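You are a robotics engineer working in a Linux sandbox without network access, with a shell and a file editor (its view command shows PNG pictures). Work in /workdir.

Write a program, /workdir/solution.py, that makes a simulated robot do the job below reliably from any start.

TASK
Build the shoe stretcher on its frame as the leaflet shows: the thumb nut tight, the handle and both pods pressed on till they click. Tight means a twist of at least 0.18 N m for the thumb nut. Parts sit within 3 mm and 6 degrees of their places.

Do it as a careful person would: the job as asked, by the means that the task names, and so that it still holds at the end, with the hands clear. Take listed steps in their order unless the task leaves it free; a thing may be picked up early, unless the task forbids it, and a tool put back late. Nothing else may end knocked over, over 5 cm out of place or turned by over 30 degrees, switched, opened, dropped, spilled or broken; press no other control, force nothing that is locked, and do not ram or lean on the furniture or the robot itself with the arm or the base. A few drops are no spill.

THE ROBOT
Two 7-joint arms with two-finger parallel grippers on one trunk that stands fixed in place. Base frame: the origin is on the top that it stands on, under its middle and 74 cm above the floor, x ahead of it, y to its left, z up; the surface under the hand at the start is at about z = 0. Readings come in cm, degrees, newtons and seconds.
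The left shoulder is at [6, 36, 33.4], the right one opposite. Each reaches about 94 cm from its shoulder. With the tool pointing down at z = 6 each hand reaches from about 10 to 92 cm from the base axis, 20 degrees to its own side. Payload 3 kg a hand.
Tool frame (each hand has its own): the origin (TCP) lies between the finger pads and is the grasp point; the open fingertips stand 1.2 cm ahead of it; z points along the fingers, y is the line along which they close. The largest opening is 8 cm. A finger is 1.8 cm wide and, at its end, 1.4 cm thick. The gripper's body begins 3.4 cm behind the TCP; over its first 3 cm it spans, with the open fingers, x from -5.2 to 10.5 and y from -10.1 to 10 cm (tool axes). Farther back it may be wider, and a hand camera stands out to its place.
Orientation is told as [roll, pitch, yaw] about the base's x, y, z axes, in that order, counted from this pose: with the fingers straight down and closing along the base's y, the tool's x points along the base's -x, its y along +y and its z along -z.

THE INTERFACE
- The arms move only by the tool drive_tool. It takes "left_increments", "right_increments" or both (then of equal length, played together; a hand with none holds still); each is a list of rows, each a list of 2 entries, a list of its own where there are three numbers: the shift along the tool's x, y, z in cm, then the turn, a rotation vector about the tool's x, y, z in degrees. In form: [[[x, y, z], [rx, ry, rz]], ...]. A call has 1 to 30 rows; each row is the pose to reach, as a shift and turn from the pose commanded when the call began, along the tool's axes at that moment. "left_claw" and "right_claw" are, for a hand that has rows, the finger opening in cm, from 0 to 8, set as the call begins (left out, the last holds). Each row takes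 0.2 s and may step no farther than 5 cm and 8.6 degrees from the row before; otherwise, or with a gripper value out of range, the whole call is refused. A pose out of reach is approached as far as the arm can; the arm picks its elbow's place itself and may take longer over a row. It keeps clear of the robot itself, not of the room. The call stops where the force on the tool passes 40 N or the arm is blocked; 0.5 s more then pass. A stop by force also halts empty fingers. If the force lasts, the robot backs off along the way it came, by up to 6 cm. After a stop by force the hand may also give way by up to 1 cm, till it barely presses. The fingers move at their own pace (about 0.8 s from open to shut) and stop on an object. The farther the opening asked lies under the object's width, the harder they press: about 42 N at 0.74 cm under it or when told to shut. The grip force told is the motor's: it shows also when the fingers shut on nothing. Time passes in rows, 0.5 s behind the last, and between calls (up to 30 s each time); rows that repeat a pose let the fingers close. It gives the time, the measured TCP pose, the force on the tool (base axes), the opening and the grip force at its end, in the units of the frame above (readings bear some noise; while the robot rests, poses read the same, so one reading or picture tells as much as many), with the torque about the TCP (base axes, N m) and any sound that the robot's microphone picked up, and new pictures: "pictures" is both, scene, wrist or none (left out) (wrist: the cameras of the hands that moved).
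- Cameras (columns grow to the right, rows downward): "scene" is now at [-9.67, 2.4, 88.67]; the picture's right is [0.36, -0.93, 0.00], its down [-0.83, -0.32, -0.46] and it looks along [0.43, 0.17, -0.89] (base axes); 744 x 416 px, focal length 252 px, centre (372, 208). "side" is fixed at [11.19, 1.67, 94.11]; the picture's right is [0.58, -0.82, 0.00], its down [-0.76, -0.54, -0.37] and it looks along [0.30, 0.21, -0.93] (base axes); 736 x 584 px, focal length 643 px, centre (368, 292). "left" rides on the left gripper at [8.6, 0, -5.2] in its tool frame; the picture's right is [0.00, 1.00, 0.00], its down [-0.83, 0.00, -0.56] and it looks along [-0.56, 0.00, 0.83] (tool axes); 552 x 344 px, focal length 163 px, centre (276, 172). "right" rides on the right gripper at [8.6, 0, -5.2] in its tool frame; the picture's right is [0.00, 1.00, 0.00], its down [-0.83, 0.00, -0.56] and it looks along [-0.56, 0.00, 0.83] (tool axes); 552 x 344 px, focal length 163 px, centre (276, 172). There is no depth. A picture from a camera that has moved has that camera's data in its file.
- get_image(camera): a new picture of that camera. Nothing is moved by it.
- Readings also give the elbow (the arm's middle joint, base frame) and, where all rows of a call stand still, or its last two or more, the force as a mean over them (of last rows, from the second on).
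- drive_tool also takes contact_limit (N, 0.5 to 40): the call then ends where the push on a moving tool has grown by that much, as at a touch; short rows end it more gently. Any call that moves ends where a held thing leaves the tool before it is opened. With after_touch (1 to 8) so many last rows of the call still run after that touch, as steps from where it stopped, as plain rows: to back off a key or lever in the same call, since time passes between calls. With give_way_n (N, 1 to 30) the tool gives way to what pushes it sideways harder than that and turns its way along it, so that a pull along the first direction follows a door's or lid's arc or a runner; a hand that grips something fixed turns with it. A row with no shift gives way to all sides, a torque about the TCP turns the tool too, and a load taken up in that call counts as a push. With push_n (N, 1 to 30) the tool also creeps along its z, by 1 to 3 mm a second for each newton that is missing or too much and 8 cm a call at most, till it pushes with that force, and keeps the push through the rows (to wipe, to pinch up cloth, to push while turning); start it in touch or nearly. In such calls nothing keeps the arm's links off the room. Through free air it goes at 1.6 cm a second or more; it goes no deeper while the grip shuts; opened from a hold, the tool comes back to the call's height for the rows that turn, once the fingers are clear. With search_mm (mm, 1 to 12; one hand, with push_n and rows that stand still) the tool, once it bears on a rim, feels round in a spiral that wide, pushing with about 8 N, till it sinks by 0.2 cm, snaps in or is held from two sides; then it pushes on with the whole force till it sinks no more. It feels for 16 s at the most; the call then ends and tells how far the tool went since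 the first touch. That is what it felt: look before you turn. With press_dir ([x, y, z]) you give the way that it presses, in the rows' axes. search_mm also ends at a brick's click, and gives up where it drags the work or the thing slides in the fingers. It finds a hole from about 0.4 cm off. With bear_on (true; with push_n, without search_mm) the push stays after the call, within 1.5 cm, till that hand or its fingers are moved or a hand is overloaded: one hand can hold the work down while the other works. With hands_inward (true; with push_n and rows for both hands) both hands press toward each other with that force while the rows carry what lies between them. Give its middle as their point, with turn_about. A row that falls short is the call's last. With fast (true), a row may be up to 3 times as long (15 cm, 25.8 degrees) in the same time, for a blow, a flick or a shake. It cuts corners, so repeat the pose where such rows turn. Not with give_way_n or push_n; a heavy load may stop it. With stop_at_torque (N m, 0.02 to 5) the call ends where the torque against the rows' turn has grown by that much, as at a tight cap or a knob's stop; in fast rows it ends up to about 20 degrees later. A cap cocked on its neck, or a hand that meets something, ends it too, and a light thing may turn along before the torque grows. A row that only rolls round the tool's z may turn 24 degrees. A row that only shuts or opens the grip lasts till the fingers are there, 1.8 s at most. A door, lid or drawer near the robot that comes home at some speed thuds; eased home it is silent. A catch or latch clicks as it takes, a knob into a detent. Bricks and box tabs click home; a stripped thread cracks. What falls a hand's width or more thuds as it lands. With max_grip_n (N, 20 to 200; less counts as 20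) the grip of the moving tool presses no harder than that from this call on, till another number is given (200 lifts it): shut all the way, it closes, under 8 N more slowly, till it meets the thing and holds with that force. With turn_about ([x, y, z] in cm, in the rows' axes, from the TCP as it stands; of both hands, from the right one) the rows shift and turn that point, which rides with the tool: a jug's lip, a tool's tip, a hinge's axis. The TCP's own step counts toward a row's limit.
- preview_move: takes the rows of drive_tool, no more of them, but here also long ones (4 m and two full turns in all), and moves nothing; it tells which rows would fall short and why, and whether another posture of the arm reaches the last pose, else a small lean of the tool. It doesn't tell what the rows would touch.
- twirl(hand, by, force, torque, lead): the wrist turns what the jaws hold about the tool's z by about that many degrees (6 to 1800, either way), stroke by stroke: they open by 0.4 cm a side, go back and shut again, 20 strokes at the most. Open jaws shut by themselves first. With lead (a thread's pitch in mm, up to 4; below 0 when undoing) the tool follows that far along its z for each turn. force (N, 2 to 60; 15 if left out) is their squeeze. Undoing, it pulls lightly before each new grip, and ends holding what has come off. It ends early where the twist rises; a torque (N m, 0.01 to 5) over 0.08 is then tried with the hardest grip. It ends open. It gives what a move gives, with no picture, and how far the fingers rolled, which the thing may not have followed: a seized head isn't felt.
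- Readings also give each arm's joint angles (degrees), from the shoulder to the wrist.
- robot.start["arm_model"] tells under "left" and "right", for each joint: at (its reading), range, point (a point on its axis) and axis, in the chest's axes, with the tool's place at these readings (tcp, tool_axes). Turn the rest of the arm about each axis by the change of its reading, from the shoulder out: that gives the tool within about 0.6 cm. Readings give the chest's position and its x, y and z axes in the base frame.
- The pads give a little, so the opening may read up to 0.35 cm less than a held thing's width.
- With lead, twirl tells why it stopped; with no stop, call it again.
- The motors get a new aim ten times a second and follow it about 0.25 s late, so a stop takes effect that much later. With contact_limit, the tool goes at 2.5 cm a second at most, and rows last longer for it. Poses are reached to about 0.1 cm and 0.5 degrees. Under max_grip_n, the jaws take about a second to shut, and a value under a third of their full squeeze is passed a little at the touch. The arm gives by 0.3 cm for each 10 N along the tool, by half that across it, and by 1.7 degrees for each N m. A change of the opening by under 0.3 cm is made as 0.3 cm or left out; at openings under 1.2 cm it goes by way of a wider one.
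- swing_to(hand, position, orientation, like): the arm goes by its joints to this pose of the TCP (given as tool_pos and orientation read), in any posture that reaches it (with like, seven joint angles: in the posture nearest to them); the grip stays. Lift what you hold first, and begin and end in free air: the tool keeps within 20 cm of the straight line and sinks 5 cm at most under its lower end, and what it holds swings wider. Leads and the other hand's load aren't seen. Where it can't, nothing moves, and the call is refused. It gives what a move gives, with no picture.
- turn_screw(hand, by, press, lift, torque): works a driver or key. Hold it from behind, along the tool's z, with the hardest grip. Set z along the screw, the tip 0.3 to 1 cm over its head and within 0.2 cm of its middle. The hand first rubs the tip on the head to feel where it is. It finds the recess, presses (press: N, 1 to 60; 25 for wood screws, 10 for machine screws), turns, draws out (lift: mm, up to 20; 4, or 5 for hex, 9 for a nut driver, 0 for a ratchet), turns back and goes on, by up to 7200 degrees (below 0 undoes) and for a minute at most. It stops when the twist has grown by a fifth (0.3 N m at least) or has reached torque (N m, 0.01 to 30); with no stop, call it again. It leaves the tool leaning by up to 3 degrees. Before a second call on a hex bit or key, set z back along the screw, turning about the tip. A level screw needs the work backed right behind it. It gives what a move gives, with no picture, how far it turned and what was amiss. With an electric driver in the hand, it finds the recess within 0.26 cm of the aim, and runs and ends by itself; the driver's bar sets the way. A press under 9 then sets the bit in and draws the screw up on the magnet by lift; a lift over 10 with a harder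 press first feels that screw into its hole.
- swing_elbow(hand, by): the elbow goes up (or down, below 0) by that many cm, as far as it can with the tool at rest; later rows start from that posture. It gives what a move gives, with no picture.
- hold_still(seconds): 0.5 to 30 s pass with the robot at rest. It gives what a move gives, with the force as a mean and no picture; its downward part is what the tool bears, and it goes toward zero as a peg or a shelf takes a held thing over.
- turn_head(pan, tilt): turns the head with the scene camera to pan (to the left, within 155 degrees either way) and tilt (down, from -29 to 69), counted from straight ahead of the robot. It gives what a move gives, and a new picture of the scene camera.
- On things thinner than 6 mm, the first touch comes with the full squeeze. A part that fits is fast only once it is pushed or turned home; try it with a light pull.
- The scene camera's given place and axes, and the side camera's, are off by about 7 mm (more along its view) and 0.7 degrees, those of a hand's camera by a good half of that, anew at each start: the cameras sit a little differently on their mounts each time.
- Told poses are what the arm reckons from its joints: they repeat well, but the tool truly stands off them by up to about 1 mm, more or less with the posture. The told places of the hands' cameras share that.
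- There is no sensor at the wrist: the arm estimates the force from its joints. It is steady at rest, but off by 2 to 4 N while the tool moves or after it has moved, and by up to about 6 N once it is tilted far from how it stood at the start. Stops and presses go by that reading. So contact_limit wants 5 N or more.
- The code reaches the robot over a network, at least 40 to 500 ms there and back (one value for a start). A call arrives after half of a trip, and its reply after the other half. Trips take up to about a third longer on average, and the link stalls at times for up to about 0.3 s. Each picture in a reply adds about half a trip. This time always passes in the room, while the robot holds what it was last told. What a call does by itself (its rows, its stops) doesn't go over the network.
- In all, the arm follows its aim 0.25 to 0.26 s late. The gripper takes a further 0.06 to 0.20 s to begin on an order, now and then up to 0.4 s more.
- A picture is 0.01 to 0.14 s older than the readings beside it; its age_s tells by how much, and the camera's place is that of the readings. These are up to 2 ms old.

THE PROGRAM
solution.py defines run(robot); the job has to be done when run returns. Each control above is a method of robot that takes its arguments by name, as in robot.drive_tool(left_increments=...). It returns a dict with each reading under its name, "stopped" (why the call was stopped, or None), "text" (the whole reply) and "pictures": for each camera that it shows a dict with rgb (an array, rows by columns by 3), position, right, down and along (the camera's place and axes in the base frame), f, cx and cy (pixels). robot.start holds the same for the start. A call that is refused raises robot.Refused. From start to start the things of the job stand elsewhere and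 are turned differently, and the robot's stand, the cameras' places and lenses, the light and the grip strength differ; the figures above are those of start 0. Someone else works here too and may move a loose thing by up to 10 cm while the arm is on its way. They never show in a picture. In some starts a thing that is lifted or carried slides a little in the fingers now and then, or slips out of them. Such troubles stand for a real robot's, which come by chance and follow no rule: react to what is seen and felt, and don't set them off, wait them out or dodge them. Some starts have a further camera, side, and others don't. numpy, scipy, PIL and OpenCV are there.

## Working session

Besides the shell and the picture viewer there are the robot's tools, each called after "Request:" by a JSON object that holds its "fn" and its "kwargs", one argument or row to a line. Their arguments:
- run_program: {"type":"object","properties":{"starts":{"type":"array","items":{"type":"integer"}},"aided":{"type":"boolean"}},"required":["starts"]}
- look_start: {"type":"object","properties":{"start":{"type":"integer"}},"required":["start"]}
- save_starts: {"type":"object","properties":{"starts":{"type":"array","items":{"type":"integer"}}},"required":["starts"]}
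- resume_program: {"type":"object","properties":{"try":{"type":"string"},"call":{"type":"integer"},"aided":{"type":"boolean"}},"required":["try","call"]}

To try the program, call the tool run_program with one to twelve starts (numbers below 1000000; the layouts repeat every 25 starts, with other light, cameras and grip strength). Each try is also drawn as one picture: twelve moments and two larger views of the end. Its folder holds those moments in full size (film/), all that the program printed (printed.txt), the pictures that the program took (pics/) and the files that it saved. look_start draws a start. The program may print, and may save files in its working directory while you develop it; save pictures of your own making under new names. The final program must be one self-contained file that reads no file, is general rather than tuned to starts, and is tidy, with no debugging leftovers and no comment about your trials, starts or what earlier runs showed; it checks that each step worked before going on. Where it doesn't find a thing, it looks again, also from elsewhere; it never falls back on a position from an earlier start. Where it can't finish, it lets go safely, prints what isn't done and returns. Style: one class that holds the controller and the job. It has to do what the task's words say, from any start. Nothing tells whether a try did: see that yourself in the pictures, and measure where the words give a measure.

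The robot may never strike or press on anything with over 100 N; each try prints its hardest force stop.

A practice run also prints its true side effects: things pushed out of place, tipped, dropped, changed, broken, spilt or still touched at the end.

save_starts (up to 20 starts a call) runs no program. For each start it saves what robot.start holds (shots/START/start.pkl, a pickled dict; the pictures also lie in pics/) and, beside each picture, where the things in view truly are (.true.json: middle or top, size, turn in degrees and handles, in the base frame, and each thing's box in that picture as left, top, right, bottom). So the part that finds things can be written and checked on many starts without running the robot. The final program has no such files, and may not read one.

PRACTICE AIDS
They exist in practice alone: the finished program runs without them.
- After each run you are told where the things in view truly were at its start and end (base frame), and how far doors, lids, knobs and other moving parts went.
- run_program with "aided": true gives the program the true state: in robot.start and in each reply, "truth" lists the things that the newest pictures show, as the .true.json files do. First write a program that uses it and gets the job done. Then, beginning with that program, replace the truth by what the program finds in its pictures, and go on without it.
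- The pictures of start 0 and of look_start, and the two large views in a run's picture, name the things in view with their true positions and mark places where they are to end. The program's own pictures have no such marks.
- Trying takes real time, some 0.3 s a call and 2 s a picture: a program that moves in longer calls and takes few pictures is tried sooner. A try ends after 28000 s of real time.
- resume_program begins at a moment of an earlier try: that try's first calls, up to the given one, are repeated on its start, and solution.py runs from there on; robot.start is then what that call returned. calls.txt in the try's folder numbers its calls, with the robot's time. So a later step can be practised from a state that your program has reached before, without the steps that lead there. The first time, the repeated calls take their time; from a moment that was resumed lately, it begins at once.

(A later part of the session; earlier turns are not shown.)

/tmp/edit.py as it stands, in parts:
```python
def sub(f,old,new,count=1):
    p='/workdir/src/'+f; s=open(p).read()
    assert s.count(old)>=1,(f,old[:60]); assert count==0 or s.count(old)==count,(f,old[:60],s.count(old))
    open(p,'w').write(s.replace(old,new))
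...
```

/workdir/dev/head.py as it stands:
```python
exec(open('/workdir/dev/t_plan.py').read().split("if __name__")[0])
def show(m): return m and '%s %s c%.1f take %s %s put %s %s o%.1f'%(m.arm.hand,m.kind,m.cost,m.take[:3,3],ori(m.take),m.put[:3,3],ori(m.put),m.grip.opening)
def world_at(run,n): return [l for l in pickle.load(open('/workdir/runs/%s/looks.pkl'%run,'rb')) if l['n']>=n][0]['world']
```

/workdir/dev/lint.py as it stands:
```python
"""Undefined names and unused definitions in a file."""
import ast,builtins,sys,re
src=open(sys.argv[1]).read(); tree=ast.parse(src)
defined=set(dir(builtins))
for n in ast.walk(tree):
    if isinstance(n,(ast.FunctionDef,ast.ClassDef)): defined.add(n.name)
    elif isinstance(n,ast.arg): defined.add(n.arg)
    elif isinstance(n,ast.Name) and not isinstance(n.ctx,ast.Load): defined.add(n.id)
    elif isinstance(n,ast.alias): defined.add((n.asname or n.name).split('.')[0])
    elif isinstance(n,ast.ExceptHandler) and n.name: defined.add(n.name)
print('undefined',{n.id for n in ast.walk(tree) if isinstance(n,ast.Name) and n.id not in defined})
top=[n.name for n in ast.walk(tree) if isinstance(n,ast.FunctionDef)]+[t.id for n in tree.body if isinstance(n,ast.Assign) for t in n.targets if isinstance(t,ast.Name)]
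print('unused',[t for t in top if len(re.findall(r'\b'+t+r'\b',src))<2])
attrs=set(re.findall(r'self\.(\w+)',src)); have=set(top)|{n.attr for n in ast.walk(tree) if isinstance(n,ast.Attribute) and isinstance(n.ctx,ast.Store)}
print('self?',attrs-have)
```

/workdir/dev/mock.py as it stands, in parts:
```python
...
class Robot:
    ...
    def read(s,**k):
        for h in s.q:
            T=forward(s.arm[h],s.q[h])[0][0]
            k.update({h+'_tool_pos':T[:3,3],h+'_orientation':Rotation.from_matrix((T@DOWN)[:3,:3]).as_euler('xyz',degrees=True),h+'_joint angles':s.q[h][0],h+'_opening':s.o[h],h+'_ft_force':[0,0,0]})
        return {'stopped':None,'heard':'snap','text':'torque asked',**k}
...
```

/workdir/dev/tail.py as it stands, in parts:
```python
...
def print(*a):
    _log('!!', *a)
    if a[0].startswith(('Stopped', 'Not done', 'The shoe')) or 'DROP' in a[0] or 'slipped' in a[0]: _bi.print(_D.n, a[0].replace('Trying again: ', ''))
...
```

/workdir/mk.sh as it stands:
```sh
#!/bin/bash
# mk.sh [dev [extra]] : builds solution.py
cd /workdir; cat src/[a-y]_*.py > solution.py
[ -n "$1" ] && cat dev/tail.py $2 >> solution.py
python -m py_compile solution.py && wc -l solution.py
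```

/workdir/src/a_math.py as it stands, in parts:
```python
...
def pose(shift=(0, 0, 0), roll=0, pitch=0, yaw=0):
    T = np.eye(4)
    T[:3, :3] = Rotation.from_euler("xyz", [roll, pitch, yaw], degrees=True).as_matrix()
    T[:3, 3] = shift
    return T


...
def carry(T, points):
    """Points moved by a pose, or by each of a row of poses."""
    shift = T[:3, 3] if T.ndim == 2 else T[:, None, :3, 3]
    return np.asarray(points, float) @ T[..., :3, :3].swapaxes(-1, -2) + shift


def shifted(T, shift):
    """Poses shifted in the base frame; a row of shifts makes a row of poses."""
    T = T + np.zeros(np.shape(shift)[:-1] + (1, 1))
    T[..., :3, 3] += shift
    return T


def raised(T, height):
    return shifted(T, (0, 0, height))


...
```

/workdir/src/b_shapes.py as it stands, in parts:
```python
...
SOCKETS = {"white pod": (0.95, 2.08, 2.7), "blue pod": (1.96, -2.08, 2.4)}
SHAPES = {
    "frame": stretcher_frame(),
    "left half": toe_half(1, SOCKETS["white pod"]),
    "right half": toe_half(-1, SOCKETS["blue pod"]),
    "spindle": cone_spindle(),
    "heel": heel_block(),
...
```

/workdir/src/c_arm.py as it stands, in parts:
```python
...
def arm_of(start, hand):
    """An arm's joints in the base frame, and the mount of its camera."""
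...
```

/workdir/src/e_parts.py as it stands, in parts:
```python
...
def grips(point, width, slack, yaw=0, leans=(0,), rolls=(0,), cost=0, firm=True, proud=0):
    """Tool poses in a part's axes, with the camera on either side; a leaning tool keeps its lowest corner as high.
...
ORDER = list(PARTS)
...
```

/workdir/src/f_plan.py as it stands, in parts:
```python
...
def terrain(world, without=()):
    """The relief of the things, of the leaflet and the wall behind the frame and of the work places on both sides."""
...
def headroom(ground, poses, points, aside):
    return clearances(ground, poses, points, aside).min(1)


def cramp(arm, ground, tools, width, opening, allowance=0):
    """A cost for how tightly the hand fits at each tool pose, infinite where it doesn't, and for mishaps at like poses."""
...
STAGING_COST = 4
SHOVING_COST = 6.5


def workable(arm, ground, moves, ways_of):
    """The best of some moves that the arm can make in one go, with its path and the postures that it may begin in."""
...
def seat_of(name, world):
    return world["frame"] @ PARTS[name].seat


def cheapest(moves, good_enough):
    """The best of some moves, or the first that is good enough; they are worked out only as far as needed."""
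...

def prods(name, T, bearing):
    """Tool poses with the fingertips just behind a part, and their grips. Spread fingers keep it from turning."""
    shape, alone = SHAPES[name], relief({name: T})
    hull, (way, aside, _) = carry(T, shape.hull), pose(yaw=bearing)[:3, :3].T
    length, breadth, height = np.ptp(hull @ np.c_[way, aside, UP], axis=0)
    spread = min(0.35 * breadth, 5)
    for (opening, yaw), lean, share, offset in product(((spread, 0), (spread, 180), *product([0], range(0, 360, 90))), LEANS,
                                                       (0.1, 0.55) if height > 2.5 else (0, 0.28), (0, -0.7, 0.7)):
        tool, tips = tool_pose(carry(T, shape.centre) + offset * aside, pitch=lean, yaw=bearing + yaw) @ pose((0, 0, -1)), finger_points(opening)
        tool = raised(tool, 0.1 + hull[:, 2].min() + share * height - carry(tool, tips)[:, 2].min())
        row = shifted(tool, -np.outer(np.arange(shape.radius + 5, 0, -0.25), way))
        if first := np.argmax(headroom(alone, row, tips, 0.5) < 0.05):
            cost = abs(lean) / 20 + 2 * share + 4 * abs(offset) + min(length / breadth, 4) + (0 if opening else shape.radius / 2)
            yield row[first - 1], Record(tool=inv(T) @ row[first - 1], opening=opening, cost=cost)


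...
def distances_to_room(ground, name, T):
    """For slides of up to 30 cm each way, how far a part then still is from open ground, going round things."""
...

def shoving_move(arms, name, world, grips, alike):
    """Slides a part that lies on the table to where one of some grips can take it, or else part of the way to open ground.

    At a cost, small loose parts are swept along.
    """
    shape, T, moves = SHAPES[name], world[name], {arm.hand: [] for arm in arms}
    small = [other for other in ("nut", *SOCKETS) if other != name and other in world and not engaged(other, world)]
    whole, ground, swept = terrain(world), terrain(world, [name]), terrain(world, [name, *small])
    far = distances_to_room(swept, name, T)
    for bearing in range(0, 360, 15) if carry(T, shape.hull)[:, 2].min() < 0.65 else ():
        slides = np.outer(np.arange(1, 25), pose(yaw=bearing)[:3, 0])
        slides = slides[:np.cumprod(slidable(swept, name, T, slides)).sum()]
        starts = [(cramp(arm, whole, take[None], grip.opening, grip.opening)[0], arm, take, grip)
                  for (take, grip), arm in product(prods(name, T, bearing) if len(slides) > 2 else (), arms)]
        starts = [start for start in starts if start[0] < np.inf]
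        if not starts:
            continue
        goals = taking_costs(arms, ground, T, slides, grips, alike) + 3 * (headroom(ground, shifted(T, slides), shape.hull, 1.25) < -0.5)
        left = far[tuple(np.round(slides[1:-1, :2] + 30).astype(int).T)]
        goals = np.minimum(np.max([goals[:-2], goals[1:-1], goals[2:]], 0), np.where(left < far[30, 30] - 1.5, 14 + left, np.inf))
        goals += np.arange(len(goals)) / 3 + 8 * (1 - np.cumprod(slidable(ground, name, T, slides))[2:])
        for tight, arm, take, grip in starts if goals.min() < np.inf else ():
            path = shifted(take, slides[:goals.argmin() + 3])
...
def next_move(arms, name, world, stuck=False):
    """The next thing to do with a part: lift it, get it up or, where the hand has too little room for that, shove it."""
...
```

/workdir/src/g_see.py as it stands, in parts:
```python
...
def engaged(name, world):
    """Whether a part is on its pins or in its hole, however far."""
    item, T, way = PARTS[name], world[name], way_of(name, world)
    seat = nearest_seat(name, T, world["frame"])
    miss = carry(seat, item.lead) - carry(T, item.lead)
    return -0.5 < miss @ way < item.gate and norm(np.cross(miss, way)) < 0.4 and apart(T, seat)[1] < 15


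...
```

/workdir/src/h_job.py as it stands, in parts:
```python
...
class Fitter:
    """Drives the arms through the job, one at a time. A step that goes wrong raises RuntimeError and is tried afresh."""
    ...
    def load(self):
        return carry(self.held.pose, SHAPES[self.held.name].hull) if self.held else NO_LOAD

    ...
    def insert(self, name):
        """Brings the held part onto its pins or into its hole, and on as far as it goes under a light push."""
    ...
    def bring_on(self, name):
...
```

```bash
cd /workdir; d=$(ls -d runs/04[34]*716* ); echo $d; cat $d/printed.txt | head -30; wc -l $d/calls.txt; sed -n 195,235p $d/calls.txt | cut -c1-170; cat dev/t_716b.py
```

```text
runs/044_start716
Trying again: the left half slipped out of the fingers.
Trying again: the nut does not show on its seat.
Trying again: there is no way to take the nut.
Trying again: there is no way to take the nut.
Trying again: there is no way to take the nut.
Trying again: there is no way to take the nut.
Trying again: there is no way to take the nut.
Trying again: there is no way to take the nut.
Trying again: there is no way to take the nut.
Trying again: there is no way to take the nut.
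Trying again: there is no way to take the nut.
Trying again: there is no way to take the nut.
Trying again: there is no way to take the nut.
Trying again: there is no way to take the nut.
Trying again: there is no way to take the nut.
Trying again: there is no way to take the nut.
Trying again: there is no way to take the nut.
Stopped: the nut could not be mounted.
Not done: nut, wheel, handle, white pod, blue pod.
271 runs/044_start716/calls.txt
195 384.3 s drive_tool
196 384.3 s get_image
197 385.6 s drive_tool
198 385.7 s get_image
199 387.0 s drive_tool
200 387.1 s get_image
201 389.1 s drive_tool
202 389.2 s get_image
203 405.9 s twirl
204 407.2 s drive_tool
205 407.3 s get_image
206 409.0 s drive_tool
207 410.4 s drive_tool
208 410.4 s get_image
209 413.5 s drive_tool
210 413.6 s get_image
211 421.0 s drive_tool
212 421.1 s get_image
213 443.5 s drive_tool
214 443.6 s get_image
215 446.7 s drive_tool
216 446.8 s get_image
217 465.9 s drive_tool
218 466.0 s get_image
219 469.1 s drive_tool
220 469.2 s get_image
221 484.4 s drive_tool
222 484.5 s get_image
223 487.7 s drive_tool
224 487.7 s get_image
225 506.2 s drive_tool
226 506.3 s get_image
227 509.4 s drive_tool
228 509.4 s get_image
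229 527.5 s drive_tool
230 527.6 s get_image
231 533.0 s drive_tool
232 537.3 s drive_tool
233 537.4 s get_image
234 551.7 s drive_tool
235 551.7 s get_image
exec(open('/workdir/dev/lib.py').read())
exec(open('/workdir/dev/head.py').read())
st=pickle.load(open(sorted(glob.glob('/workdir/shots/*/start.pkl'))[0],'rb'))
arms=[arm_of(st,h) for h in ('left','right')]
rng=np.random.default_rng(0); ims=[]; out=[]
for d,groups in (('044_start716',[(208,210,212),(214,216,218),(220,222,224)]),('044_start718',[(202,204,206),(208,210,212)])):
    P,m,mount,frame=pickle.load(open('/tmp/%s.pk'%d,'rb'))
    world={'frame':frame}
    for n in ORDER[:5]: world[n]=seat_of(n,world)
    for g in groups:
        V=[make_view(P[n],camera_pose(P[n])@inv(m),8,mount) for n in g]
        c=seat_of('nut',world)[:3,3]
        s,T=best_in('nut',stance_groups('nut',True,1),V,(c-13,c+13),world,1,rng,[seat_of('nut',world)])
        w={**world,'nut':T}; out.append(w)
        print(d,g,'%.2f'%s,T[:3,3],'axis',T[:3,0],'pinches',len(list(pinches('nut',T))),show(next_move(arms,'nut',w)),flush=True)
        ims+=[crop(v,[('nut',T)],pad=20) for v in V]
cv2.imwrite('pics/b716.png',grid(ims,6)); pickle.dump(out,open('/tmp/b716.pk','wb'))
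```

```bash
cd /workdir; export OMP_NUM_THREADS=1; cp -r src /tmp/src_ctx14a; cat > /tmp/e1.py <<'EOF'
import sys; sys.path.insert(0,'/tmp')
from edit import *
sub('f_plan.py','''def prods(name, T, bearing):
    """Tool poses with the fingertips just behind a part, and their grips. Spread fingers keep it from turning."""
''','''def prods(name, T, bearing, shares):
    """Tool poses with the fingertips just behind a part at some shares of its height, and their grips.

    Spread fingers keep it from turning.
    """
''')
sub('f_plan.py','''                                                       (0.1, 0.55) if height > 2.5 else (0, 0.28), (0, -0.7, 0.7)):''','''                                                       shares, (0, -0.7, 0.7)):''')
sub('f_plan.py','''    shape, T, moves = SHAPES[name], world[name], {arm.hand: [] for arm in arms}
    small = [other for other in ("nut", *SOCKETS) if other != name and other in world and not engaged(other, world)]
    whole, ground, swept = terrain(world), terrain(world, [name]), terrain(world, [name, *small])
    far = distances_to_room(swept, name, T)
    for bearing in range(0, 360, 15) if carry(T, shape.hull)[:, 2].min() < 0.65 else ():
''','''    shape, T, moves = SHAPES[name], world[name], {arm.hand: [] for arm in arms}
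    small = [other for other in ("nut", *SOCKETS) if other in world and not engaged(other, world)]
    heights = carry(T, shape.hull)[:, 2]
    if heights.min() > 0.65:
        return brushing_move(arms, name, world) if name in small else None
    small = [other for other in small if other != name]
    whole, ground, swept = terrain(world), terrain(world, [name]), terrain(world, [name, *small])
    far, shares = distances_to_room(swept, name, T), (0.1, 0.55) if np.ptp(heights) > 2.5 else (0, 0.28)
    for bearing in range(0, 360, 15):
''')
sub('f_plan.py','''product(prods(name, T, bearing) if len(slides) > 2 else (), arms)]''','''product(prods(name, T, bearing, shares) if len(slides) > 2 else (), arms)]''')
sub('f_plan.py','''def shoving_move(arms''','''def brushing_move(arms, name, world):
    """Brushes a small part that has come to lie on something down onto the table, over the lowest ridge."""
    T, hull, moves = world[name], SHAPES[name].hull, {arm.hand: [] for arm in arms}
    whole, ground, below = terrain(world), terrain(world, [name]), raised(T, -carry(T, hull)[:, 2].min())
    for bearing in range(0, 360, 30):
        slides = np.outer(np.arange(1, 11), pose(yaw=bearing)[:3, 0])
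        if not (steps := np.argmax(headroom(ground, shifted(below, slides), hull, 0.5) > -0.2)):
            continue
        ridge = max(-headroom(ground, shifted(T, slides[:steps]), hull, 0).min(), 0)
        for (take, grip), arm in product(prods(name, T, bearing, (0.3, 0.5, 0.65)), arms):
            if (tight := cramp(arm, whole, take[None], grip.opening, grip.opening)[0]) < np.inf:
                path = shifted(take, slides[:steps + 1])
                cost = BRUSHING_COST + grip.cost + 5 * ridge + steps + cramp(arm, ground, path, grip.opening, grip.opening).max(initial=tight)
                moves[arm.hand].append(Record(kind="shove", cost=cost, grip=grip, take=take, put=path[-1],
                                              end=shifted(below, slides[steps]), near=[]))
    return cheapest((workable(arm, ground, moves[arm.hand], lambda move: [[]]) for arm in arms), 0)


def shoving_move(arms''')
sub('f_plan.py','''SHOVING_COST = 6.5
''','''SHOVING_COST = 6.5
BRUSHING_COST = 15
''')
sub('f_plan.py','''    length, breadth, height = np.ptp''','''    length, breadth, height = np.ptp''')
EOF
python /tmp/e1.py; cat > dev/t_716d.py <<'EOF'
exec(open('/workdir/dev/lib.py').read())
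exec(open('/workdir/dev/head.py').read())
import time
st=pickle.load(open(sorted(glob.glob('/workdir/shots/*/start.pkl'))[0],'rb'))
arms=[arm_of(st,h) for h in ('left','right')]
W=pickle.load(open('/tmp/b716.pk','rb'))
for w in (W[0],W[3]):
    T=w['nut']
    print('nut',T[:3,3].round(2),'frame',w['frame'][:3,3].round(2))
    t=time.time()
    m=next_move(arms,'nut',w)
    print(time.time()-t, show(m), m and m.end[:3,3])
EOF
python dev/t_716d.py; cat dev/lib.py | head -20
```

```text
nut [36.27 11.51  5.06] frame [36.64 19.76  0.  ]
73.73398232460022 left shove c26.0 take [39.37 12.99  6.33] 0,15,-60 put [34.17  9.99  6.33] 0,15,-60 o0.0 [31.08  8.51  1.29]
nut [35.94 11.32  5.4 ] frame [36.42  9.81  0.  ]
53.91995334625244 left shove c28.8 take [39.12 11.58  7.05] 0,-15,-90 put [34.12 11.58  7.05] 0,-15,-90 o0.0 [30.94 11.32  0.82]
import sys,pickle,glob,time,json
import numpy as np,cv2
sys.path.insert(0,'/workdir/dev')
for _f in sorted(glob.glob('/workdir/src/[a-y]_*.py')):
    exec(compile(open(_f).read(),_f,'exec'),globals())
np.set_printoptions(precision=2,suppress=True,linewidth=200)
TN={'left toe half':'left half','right toe half':'right half','heel block':'heel','cone spindle':'spindle','knurled wheel':'wheel','yoke plate':'yoke','thumb nut':'nut','stretcher handle':'handle','white bunion pod':'white pod','blue bunion pod':'blue pod','stretcher frame':'frame'}
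def true_pose(n,t):
    c,y=t['centre'],t['yaw']
    if n=='frame': return pose((c[0],c[1],0),yaw=y)
    if 'half' in n: return pose(c,yaw=y)@pose((0,-1.9 if n[0]=='l' else 1.9,-2.2))
    if n=='heel': return pose(c,yaw=y)@pose((-.07,0,-2.2))
    if n=='yoke': return pose(c,yaw=y)
    if n=='nut': return pose(c,pitch=90)
    return pose(c,yaw=y+180)
def truths(V):
    out={}
    for p,d,T in V:
        for t in (T['things'] if isinstance(T,dict) else T):
            if t['name'] in TN: out[TN[t['name']]]=true_pose(TN[t['name']],t)
```

```bash
cd /workdir; cat > dev/x_brush.py <<'EOF'

def _main(robot):
    me = Fitter.__new__(Fitter)
    me.robot, me.state = robot, robot.start
    me.troubles = (RuntimeError, ValueError, robot.Refused)
    me.arms = _pk.loads(ARMS); me.arms = [Record(**a) for a in me.arms]; me.arm = me.arms[0]
    me.arm.mount = np.array(MOUNT)
    me.world = {"frame": np.array(FRAME)}; me.mounted = ORDER[:5]
    me.lost, me.stuck, me.fast, me.leads = {"nut"}, set(), set(), {}
    me.task, me.held = None, None
    me.misses, me.doubts = Counter(), Counter(); me.rng = np.random.default_rng(0)
    for n in ORDER[:6]: me.world[n] = seat_of(n, me.world)
    for _ in range(8):
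        try: me.bring_on("nut")
        except me.troubles as trouble: print(f"Trying again: {trouble}.")
        if "nut" in me.mounted: break
    _bi.print(me.mounted)
EOF
cat src/c_arm.py | sed -n 1,40p; ls shots | tr '\n' ' '
```

```text
# ---------------------------------------------------------------- arm kinematics

COLUMN_RADII = np.array([9.6, 9.6, 6.7, 5.3, 8.1, 8.3, 12, 12, 9, 14])
LIMB_RADII = np.array([6.5, 6, 5.5, 4, 2.9, 4.9, 7.2, 5, 5, 4.5, 4.2, 4.2, 1.8, 3, 3])


def arm_of(start, hand):
    """An arm's joints in the base frame, and the mount of its camera."""
    model, chest = start["arm_model"][hand], start["chest position"]
    tool = pose(np.add(model["tcp"], chest))
    tool[:3, :3] = Rotation.from_matrix(np.transpose(model["tool_axes"])).as_matrix()
    axis, point = unit(np.array(model["axis"], float)), np.add(model["point"], chest)
    cross = np.cross(np.eye(3), axis[:, None])
    low, high = np.transpose(model["range"])
    mount = inv(tool_pose(start[f"{hand}_tool_pos"], *start[f"{hand}_orientation"])) @ camera_pose(start["pictures"][hand])
    return Record(hand=hand, at=np.array(model["at"]), low=low, high=high, axis=axis, cross=cross, square=cross @ cross,
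                  point=point, base=point[0, :2], side=-np.sign(axis[0, 2]), tool=tool, mount=mount, mishaps=[])


def forward(arm, joints):
    """Tool poses, joint points and joint axes for rows of joint angles."""
    angle = np.radians(joints - arm.at)[..., None, None]
    turns = np.eye(3) + np.sin(angle) * arm.cross + (1 - np.cos(angle)) * arm.square
    R, t = np.tile(np.eye(3), (len(joints), 1, 1)), np.zeros((len(joints), 3))
    points, axes = [], []
    for i in range(7):
        points.append(R @ arm.point[i] + t)
        axes.append(R @ arm.axis[i])
        R = R @ turns[:, i]
        t = points[-1] - R @ arm.point[i]
    tool = np.tile(np.eye(4), (len(joints), 1, 1))
    tool[:, :3, :3], tool[:, :3, 3] = R @ arm.tool[:3, :3], R @ arm.tool[:3, 3] + t
    return tool, np.stack(points, 1), np.stack(axes, 1)


def inverse(arm, goal, joints, rounds):
    """Moves rows of joint angles by least steps toward a tool pose; tells which of them got there."""
    low, high = arm.low + 1.5, arm.high - 1.5
    for remaining in range(rounds, -1, -1):
0 1 10 100040 10038 1035 11 12 13 131 14 15 16 17 18 19 2 20 20039 2036 21 22 23 232 24 25 26 27 28 29 3 333 4 434 5 500041 5037 6 7 8 9 900042 900043 900044 999999 
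```

```bash
cd /workdir; export OMP_NUM_THREADS=1; python - <<'EOF'
exec(open('/workdir/dev/lib.py').read())
st=pickle.load(open('/workdir/shots/16/start.pkl','rb'))
a=arm_of(st,'left')
P,m,mount,frame=pickle.load(open('/tmp/044_start716.pk','rb'))
d={k:(v.tolist() if isinstance(v,np.ndarray) else (float(v) if isinstance(v,np.floating) else v)) for k,v in vars(a).items()}
s=open('dev/x_brush.py').read().replace("me.arms = _pk.loads(ARMS); me.arms = [Record(**a) for a in me.arms];","me.arms = [Record(**{k: np.array(v) if isinstance(v, list) and k != 'mishaps' else v for k, v in ARM.items()})];")
s+="ARM=%r\nMOUNT=%r\nFRAME=%r\n"%(d,mount.tolist(),frame.tolist())
open('dev/x_brush.py','w').write(s)
print(st['chest position'], a.base)
EOF
./mk.sh dev dev/x_brush.py
```

```text
[0.01, 0.0, 33.39] [ 6.01 36.  ]
2146 solution.py
```

Request:
{"fn": "resume_program", "kwargs": {
  "try": "044_start716",
  "call": 208
}}

```text
start 716: the program ran to its end; ended at 837 s after 102 calls; force stops 1, the hardest at 40 N; side effects: none; picture: runs/048_start716/film.png
truly, at the start (base frame, cm): left toe half middle [48.8, -0.8, 2.2], turned -115.0 degrees; right toe half middle [20.4, 8.8, 2.2], turned -70.0 degrees; heel block middle [39.0, 39.9, 2.2], turned 16.0 degrees; cone spindle middle [23.0, 27.8, 2.6], turned 108.0 degrees; knurled wheel middle [48.9, 37.6, 3.4], turned 84.0 degrees; yoke plate middle [49.0, 31.2, 1.8], turned -89.0 degrees; thumb nut middle [33.5, 2.4, 0.7], turned -153.0 degrees; stretcher handle middle [18.7, 40.9, 2.6], turned 108.0 degrees; white bunion pod middle [41.5, 31.1, 0.8], turned -117.0 degrees; blue bunion pod middle [49.5, 44.8, 0.8], turned -91.0 degrees; leaflet middle [64.6, 22.0, 13.3], turned -90.0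 degrees; wing nut middle [52.3, -15.1, 1.2], turned -90.0 degrees; rubber top piece middle [45.0, -13.0, 0.4], turned -80.0 degrees; pale lift middle [36.4, -13.0, 0.4], turned -95.0 degrees; stretcher frame middle [36.5, 19.8, 4.0], turned -90.0 degrees; green strap middle [43.5, 66.5, 0.4]
truly, at the end (base frame, cm): left toe half middle [38.8, 13.4, 3.6], turned -90.0 degrees; right toe half middle [34.3, 13.5, 3.6], turned -90.0 degrees; heel block middle [36.6, 27.1, 3.6], turned -91.0 degrees; cone spindle middle [36.5, 26.3, 3.8], turned 0.0 degrees; knurled wheel middle [48.9, 37.6, 3.4], turned 40.0 degrees; yoke plate middle [36.6, 16.7, 5.9], turned -91.0 degrees; thumb nut middle [36.6, 15.7, 6.8], turned -77.0 degrees; stretcher handle middle [18.7, 40.9, 2.6], turned 105.0 degrees; blue bunion pod middle [49.5, 44.8, 0.8], turned -91.0 degrees; stretcher frame middle [36.6, 19.8, 4.0], turned -90.0 degrees; fittings board middle [49.1, 27.6, 1.0], turned -89.0 degrees; spindle rest middle [21.9, 31.2, 1.2], turned -71.0 degrees; leaflet middle [64.6, 22.0, 13.3], turned -90.0 degrees; pale lift middle [36.4, -13.0, 0.4], turned -95.0 degrees; rubber top piece middle [45.0, -13.0, 0.4], turned -80.0 degrees; dark lift middle [27.5, -12.9, 0.4], turned -83.0 degrees
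['left half', 'right half', 'spindle', 'heel', 'yoke', 'nut']
```

```bash
cd /workdir; grep -v '^ *[0-9]* *[0-9]*   \. ' runs/048_start716/log.txt | cut -c1-190 | head -70; grep -n 'STOP' runs/048_start716/log.txt | cut -c1-260
```

```text
  2   412 SEAT nut s0.22 off [ 0.   -0.01  0.95] [0.2 0.1 0. ] 
  4   415 SEAT nut s0.33 off [-0.    0.    0.03] [0. 0. 0.] 
  4   415 SEE nut 1.00 [49.33 16.54  0.98] hd -4 up [ 1.    0.01 -0.03] 2 
  6   423 SEAT nut s0.31 off [-0.   -0.   -0.02] [0.1 0.1 0. ] 
  6   423 SEE nut 2.15 [36.12 11.51  5.19] hd -24 up [ 0.81 -0.57  0.14] 3 
  6   423 PLAN nut left shove c25.3 take [39.09 13.23  6.6 ] 0,0,-60 put [33.89 10.23  6.6 ] 0,0,-60 w0.0 n10 33.9s
  8   454 SEE nut 2.09 [36.22 11.37  5.11] hd -27 up [ 0.84 -0.51  0.17] 1 
  8   454 SEE nut 2.09 [36.22 11.37  5.13] hd -27 up [ 0.84 -0.51  0.18] 1 
 18   470 SEE nut 0.73 [32.49 19.85  1.3 ] hd 175 up [ 0.2  -0.    0.98] 2 
 20   477 SEE nut 2.11 [35.97 10.45  4.96] hd -17 up [ 0.83 -0.37  0.42] 3 
 20   477 PLAN nut left shove c23.8 take [35.97 12.62  6.67] 0,30,-90 put [35.97  6.62  6.67] 0,30,-90 w0.9 n11 40.0s
 22   511 SEE nut 2.36 [35.99 10.36  4.83] hd -18 up [ 0.84 -0.35  0.41] 1 
 22   511 SEE nut 2.36 [35.99 10.37  4.88] hd -18 up [ 0.84 -0.38  0.39] 1 
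 33   530 SEE nut 1.77 [34.15  5.85  1.2 ] hd 61 up [-0.15  0.02  0.99] 2 
 33   530 PLAN nut left right c11.1 take [34.05  5.68  2.23] 0,50,-119 put [33.78 -1.3   1.49] 0,-20,-150 w3.9 n28 2.1s
 38   543 SEE nut 1.86 [34.    5.67  1.29] hd -117 up [ 0.01 -0.03  1.  ] 1 
 38   543 SEE nut 1.91 [34.01  5.69  1.22] hd -117 up [-0.01  0.01  1.  ] 1 
 38   543 !! The nut does not lie where it seemed to.
 38   543 PLAN nut left shove c25.7 take [31.23  8.47  2.6 ] 0,0,45 put [37.6  2.1  2.6] 0,0,45 w0.0 n12 17.6s
 43   573 SEE nut 2.17 [34.04  5.61  1.39] hd -117 up [ 0.01 -0.51 -0.86] 1 
 43   573 SEE nut 2.21 [34.04  5.62  1.39] hd -117 up [0.02 0.03 1.  ] 1 
 54   594 SEE nut 2.04 [39.12 -0.04  1.42] hd -134 up [-0.02  0.01  1.  ] 2 
 54   594 PLAN nut left right c14.3 take [39.26  0.1   2.42] 0,-20,-134 put [26.49  0.44  1.56] 0,50,150 w3.8 n33 2.5s
 56   603 SEE nut 2.28 [39.01  0.01  1.18] hd -136 up [-0.01  0.04  1.  ] 1 
 56   603 SEE nut 2.28 [39.    0.01  1.18] hd -137 up [-0.02  0.04  1.  ] 1 
 63   615 MEAS nut s0.81 slid [   0.78   -0.09    1.77 -165.33    0.1    68.7 ] miss [ 9.31 15.52  3.77] [ -8.2 -14.1  -0. ] fr [-0.25 -0.06  0.03] c [27.24 -0.04  3.03] 
 75   634 SEE nut 2.40 [26.95  0.13  0.7 ] hd 125 up [-1. -0.  0.] 2 
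 75   634 PLAN nut left mount c0.0 take [26.95  0.13  1.5 ] 0,0,-58 put [36.63 15.64  7.6 ] 0,0,-60 w3.6 n18 0.4s
 79   648 SEE nut 2.37 [26.92 -0.1   0.7 ] hd -45 up [-1.  0. -0.] 1 
 79   648 SEE nut 2.40 [26.92 -0.1   0.7 ] hd -65 up [-1. -0. -0.] 1 
 86   658 MEAS nut s0.82 slid [-0.05 -0.08  0.02 -0.44 -0.39 -0.07] miss [-0.05 -0.02 -1.82] [0.  0.9 0. ] fr [-0.19 -0.12  0.01] c [36.48 15.54  8.62] 
 88   660 MEAS nut s0.86 slid [-0.05 -0.08  0.02 -0.48 -0.5  -0.09] miss [-0.04 -0.02 -1.19] [0.1 1.  0. ] fr [-0.18 -0.13  0.  ] c [36.48 15.53  7.99] 
 90   663 MEAS nut s0.87 slid [-0.05 -0.08  0.01 -0.4  -0.21 -0.17] miss [-0.05  0.04 -0.57] [-0.   0.6  0. ] fr [-0.18 -0.1  -0.01] c [36.5  15.5   7.36] 
102   837 SEAT nut s0.86 off [-0.01 -0.    0.01] [-0.1 -0.2  0. ] 
102   837 END cpu 142
15: 11   462   . L drive incr=20 cont=12 > [37.35, 12.12, 6.84] [4.1, -1.3, -59.0] F [0.1, 2.2, 0.2] o 0.0 q -92 -15 139 156 32 11 -42 STOP stopped in row 8 (left hand): the force on the tool changed by as much as was asked; the c 
98: 89   663   . L drive incr=7 cont=7 > [36.53, 15.58, 8.17] [0.1, 0.0, -59.8] F [-0.3, 1.6, 0.6] o 2.48 q 80 6 -42 161 18 14 -38 STOP stopped in row 7 (left hand): the force on the tool changed by as much as was asked; the c 
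109:100   836   . L twirl by=720 forc=20 torq=0.3 lead=1.0 > [36.6, 15.67, 7.75] [0.0, -0.3, -100.1] F [-0.9, 1.6, 0.8] o 3.77 q 0 6 29 161 -13 13 -57 STOP the twist at the wrist rose to the torque asked for {'fingers rolled': '73.0', 'strokes': '3'}
```

View /workdir/runs/048_start716/film.png

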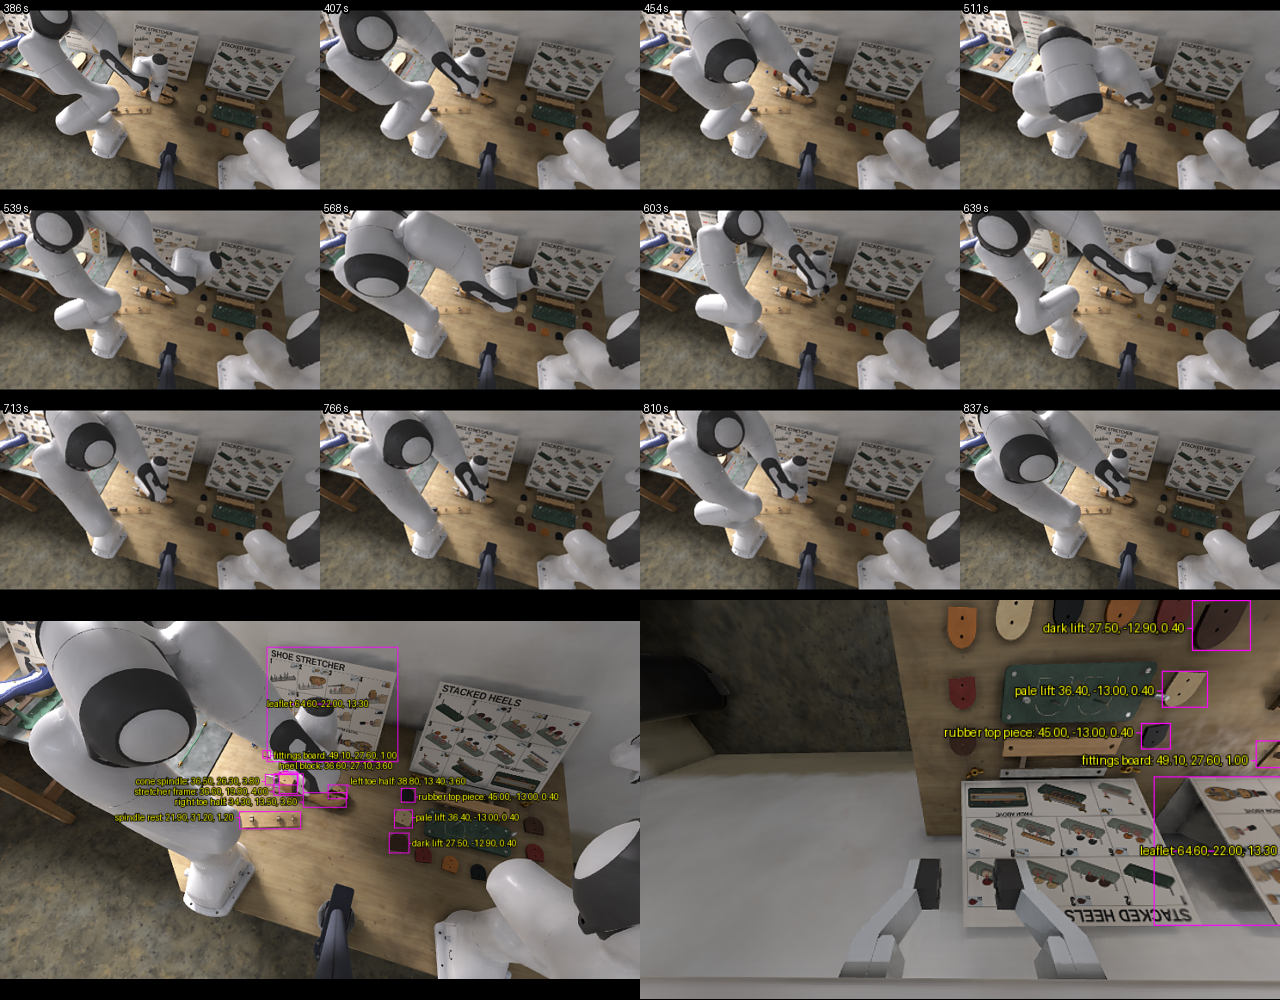

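```bash
cd /workdir; ./mk.sh; python dev/lint.py solution.py; cp solution.py /tmp/final_b.py; rm -rf /tmp/src_ctx14b; cp -r src /tmp/src_ctx14b; awk 'length>150' solution.py | wc -l; tail -5 solution.py; grep -n "def brushing_move" -A45 solution.py | cut -c1-170
```

```text
2068 solution.py
undefined set()
unused ['__init__']
self? set()
0
        print(f"Not done: {', '.join(missing)}." if missing else "The shoe stretcher is built.")


def run(robot):
    Fitter(robot).run()
1180:def brushing_move(arms, name, world):
1181-    """Brushes a small part that has come to lie on something down onto the table, over the lowest ridge."""
1182-    T, hull, moves = world[name], SHAPES[name].hull, {arm.hand: [] for arm in arms}
1183-    whole, ground, below = terrain(world), terrain(world, [name]), raised(T, -carry(T, hull)[:, 2].min())
1184-    for bearing in range(0, 360, 30):
1185-        slides = np.outer(np.arange(1, 11), pose(yaw=bearing)[:3, 0])
1186-        if not (steps := np.argmax(headroom(ground, shifted(below, slides), hull, 0.5) > -0.2)):
1187-            continue
1188-        ridge = max(-headroom(ground, shifted(T, slides[:steps]), hull, 0).min(), 0)
1189-        for (take, grip), arm in product(prods(name, T, bearing, (0.3, 0.5, 0.65)), arms):
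1190-            if (tight := cramp(arm, whole, take[None], grip.opening, grip.opening)[0]) < np.inf:
1191-                path = shifted(take, slides[:steps + 1])
1192-                cost = BRUSHING_COST + grip.cost + 5 * ridge + steps + cramp(arm, ground, path, grip.opening, grip.opening).max(initial=tight)
1193-                moves[arm.hand].append(Record(kind="shove", cost=cost, grip=grip, take=take, put=path[-1],
1194-                                              end=shifted(below, slides[steps]), near=[]))
1195-    return cheapest((workable(arm, ground, moves[arm.hand], lambda move: [[]]) for arm in arms), 0)
1196-
1197-
1198-def shoving_move(arms, name, world, grips, alike):
1199-    """Slides a part that lies on the table to where one of some grips can take it, or else part of the way to open ground.
1200-
1201-    At a cost, small loose parts are swept along.
1202-    """
1203-    shape, T, moves = SHAPES[name], world[name], {arm.hand: [] for arm in arms}
1204-    small = [other for other in ("nut", *SOCKETS) if other in world and not engaged(other, world)]
1205-    heights = carry(T, shape.hull)[:, 2]
1206-    if heights.min() > 0.65:
1207-        return brushing_move(arms, name, world) if name in small else None
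1208-    small = [other for other in small if other != name]
1209-    whole, ground, swept = terrain(world), terrain(world, [name]), terrain(world, [name, *small])
1210-    far, shares = distances_to_room(swept, name, T), (0.1, 0.55) if np.ptp(heights) > 2.5 else (0, 0.28)
1211-    for bearing in range(0, 360, 15):
1212-        slides = np.outer(np.arange(1, 25), pose(yaw=bearing)[:3, 0])
1213-        slides = slides[:np.cumprod(slidable(swept, name, T, slides)).sum()]
1214-        starts = [(cramp(arm, whole, take[None], grip.opening, grip.opening)[0], arm, take, grip)
1215-                  for (take, grip), arm in product(prods(name, T, bearing, shares) if len(slides) > 2 else (), arms)]
1216-        starts = [start for start in starts if start[0] < np.inf]
1217-        if not starts:
1218-            continue
1219-        goals = taking_costs(arms, ground, T, slides, grips, alike) + 3 * (headroom(ground, shifted(T, slides), shape.hull, 1.25) < -0.5)
1220-        left = far[tuple(np.round(slides[1:-1, :2] + 30).astype(int).T)]
1221-        goals = np.minimum(np.max([goals[:-2], goals[1:-1], goals[2:]], 0), np.where(left < far[30, 30] - 1.5, 14 + left, np.inf))
1222-        goals += np.arange(len(goals)) / 3 + 8 * (1 - np.cumprod(slidable(ground, name, T, slides))[2:])
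1223-        for tight, arm, take, grip in starts if goals.min() < np.inf else ():
1224-            path = shifted(take, slides[:goals.argmin() + 3])
1225-            tights = np.maximum.accumulate(cramp(arm, swept, path, grip.opening, grip.opening).clip(min=tight))[2:]
```

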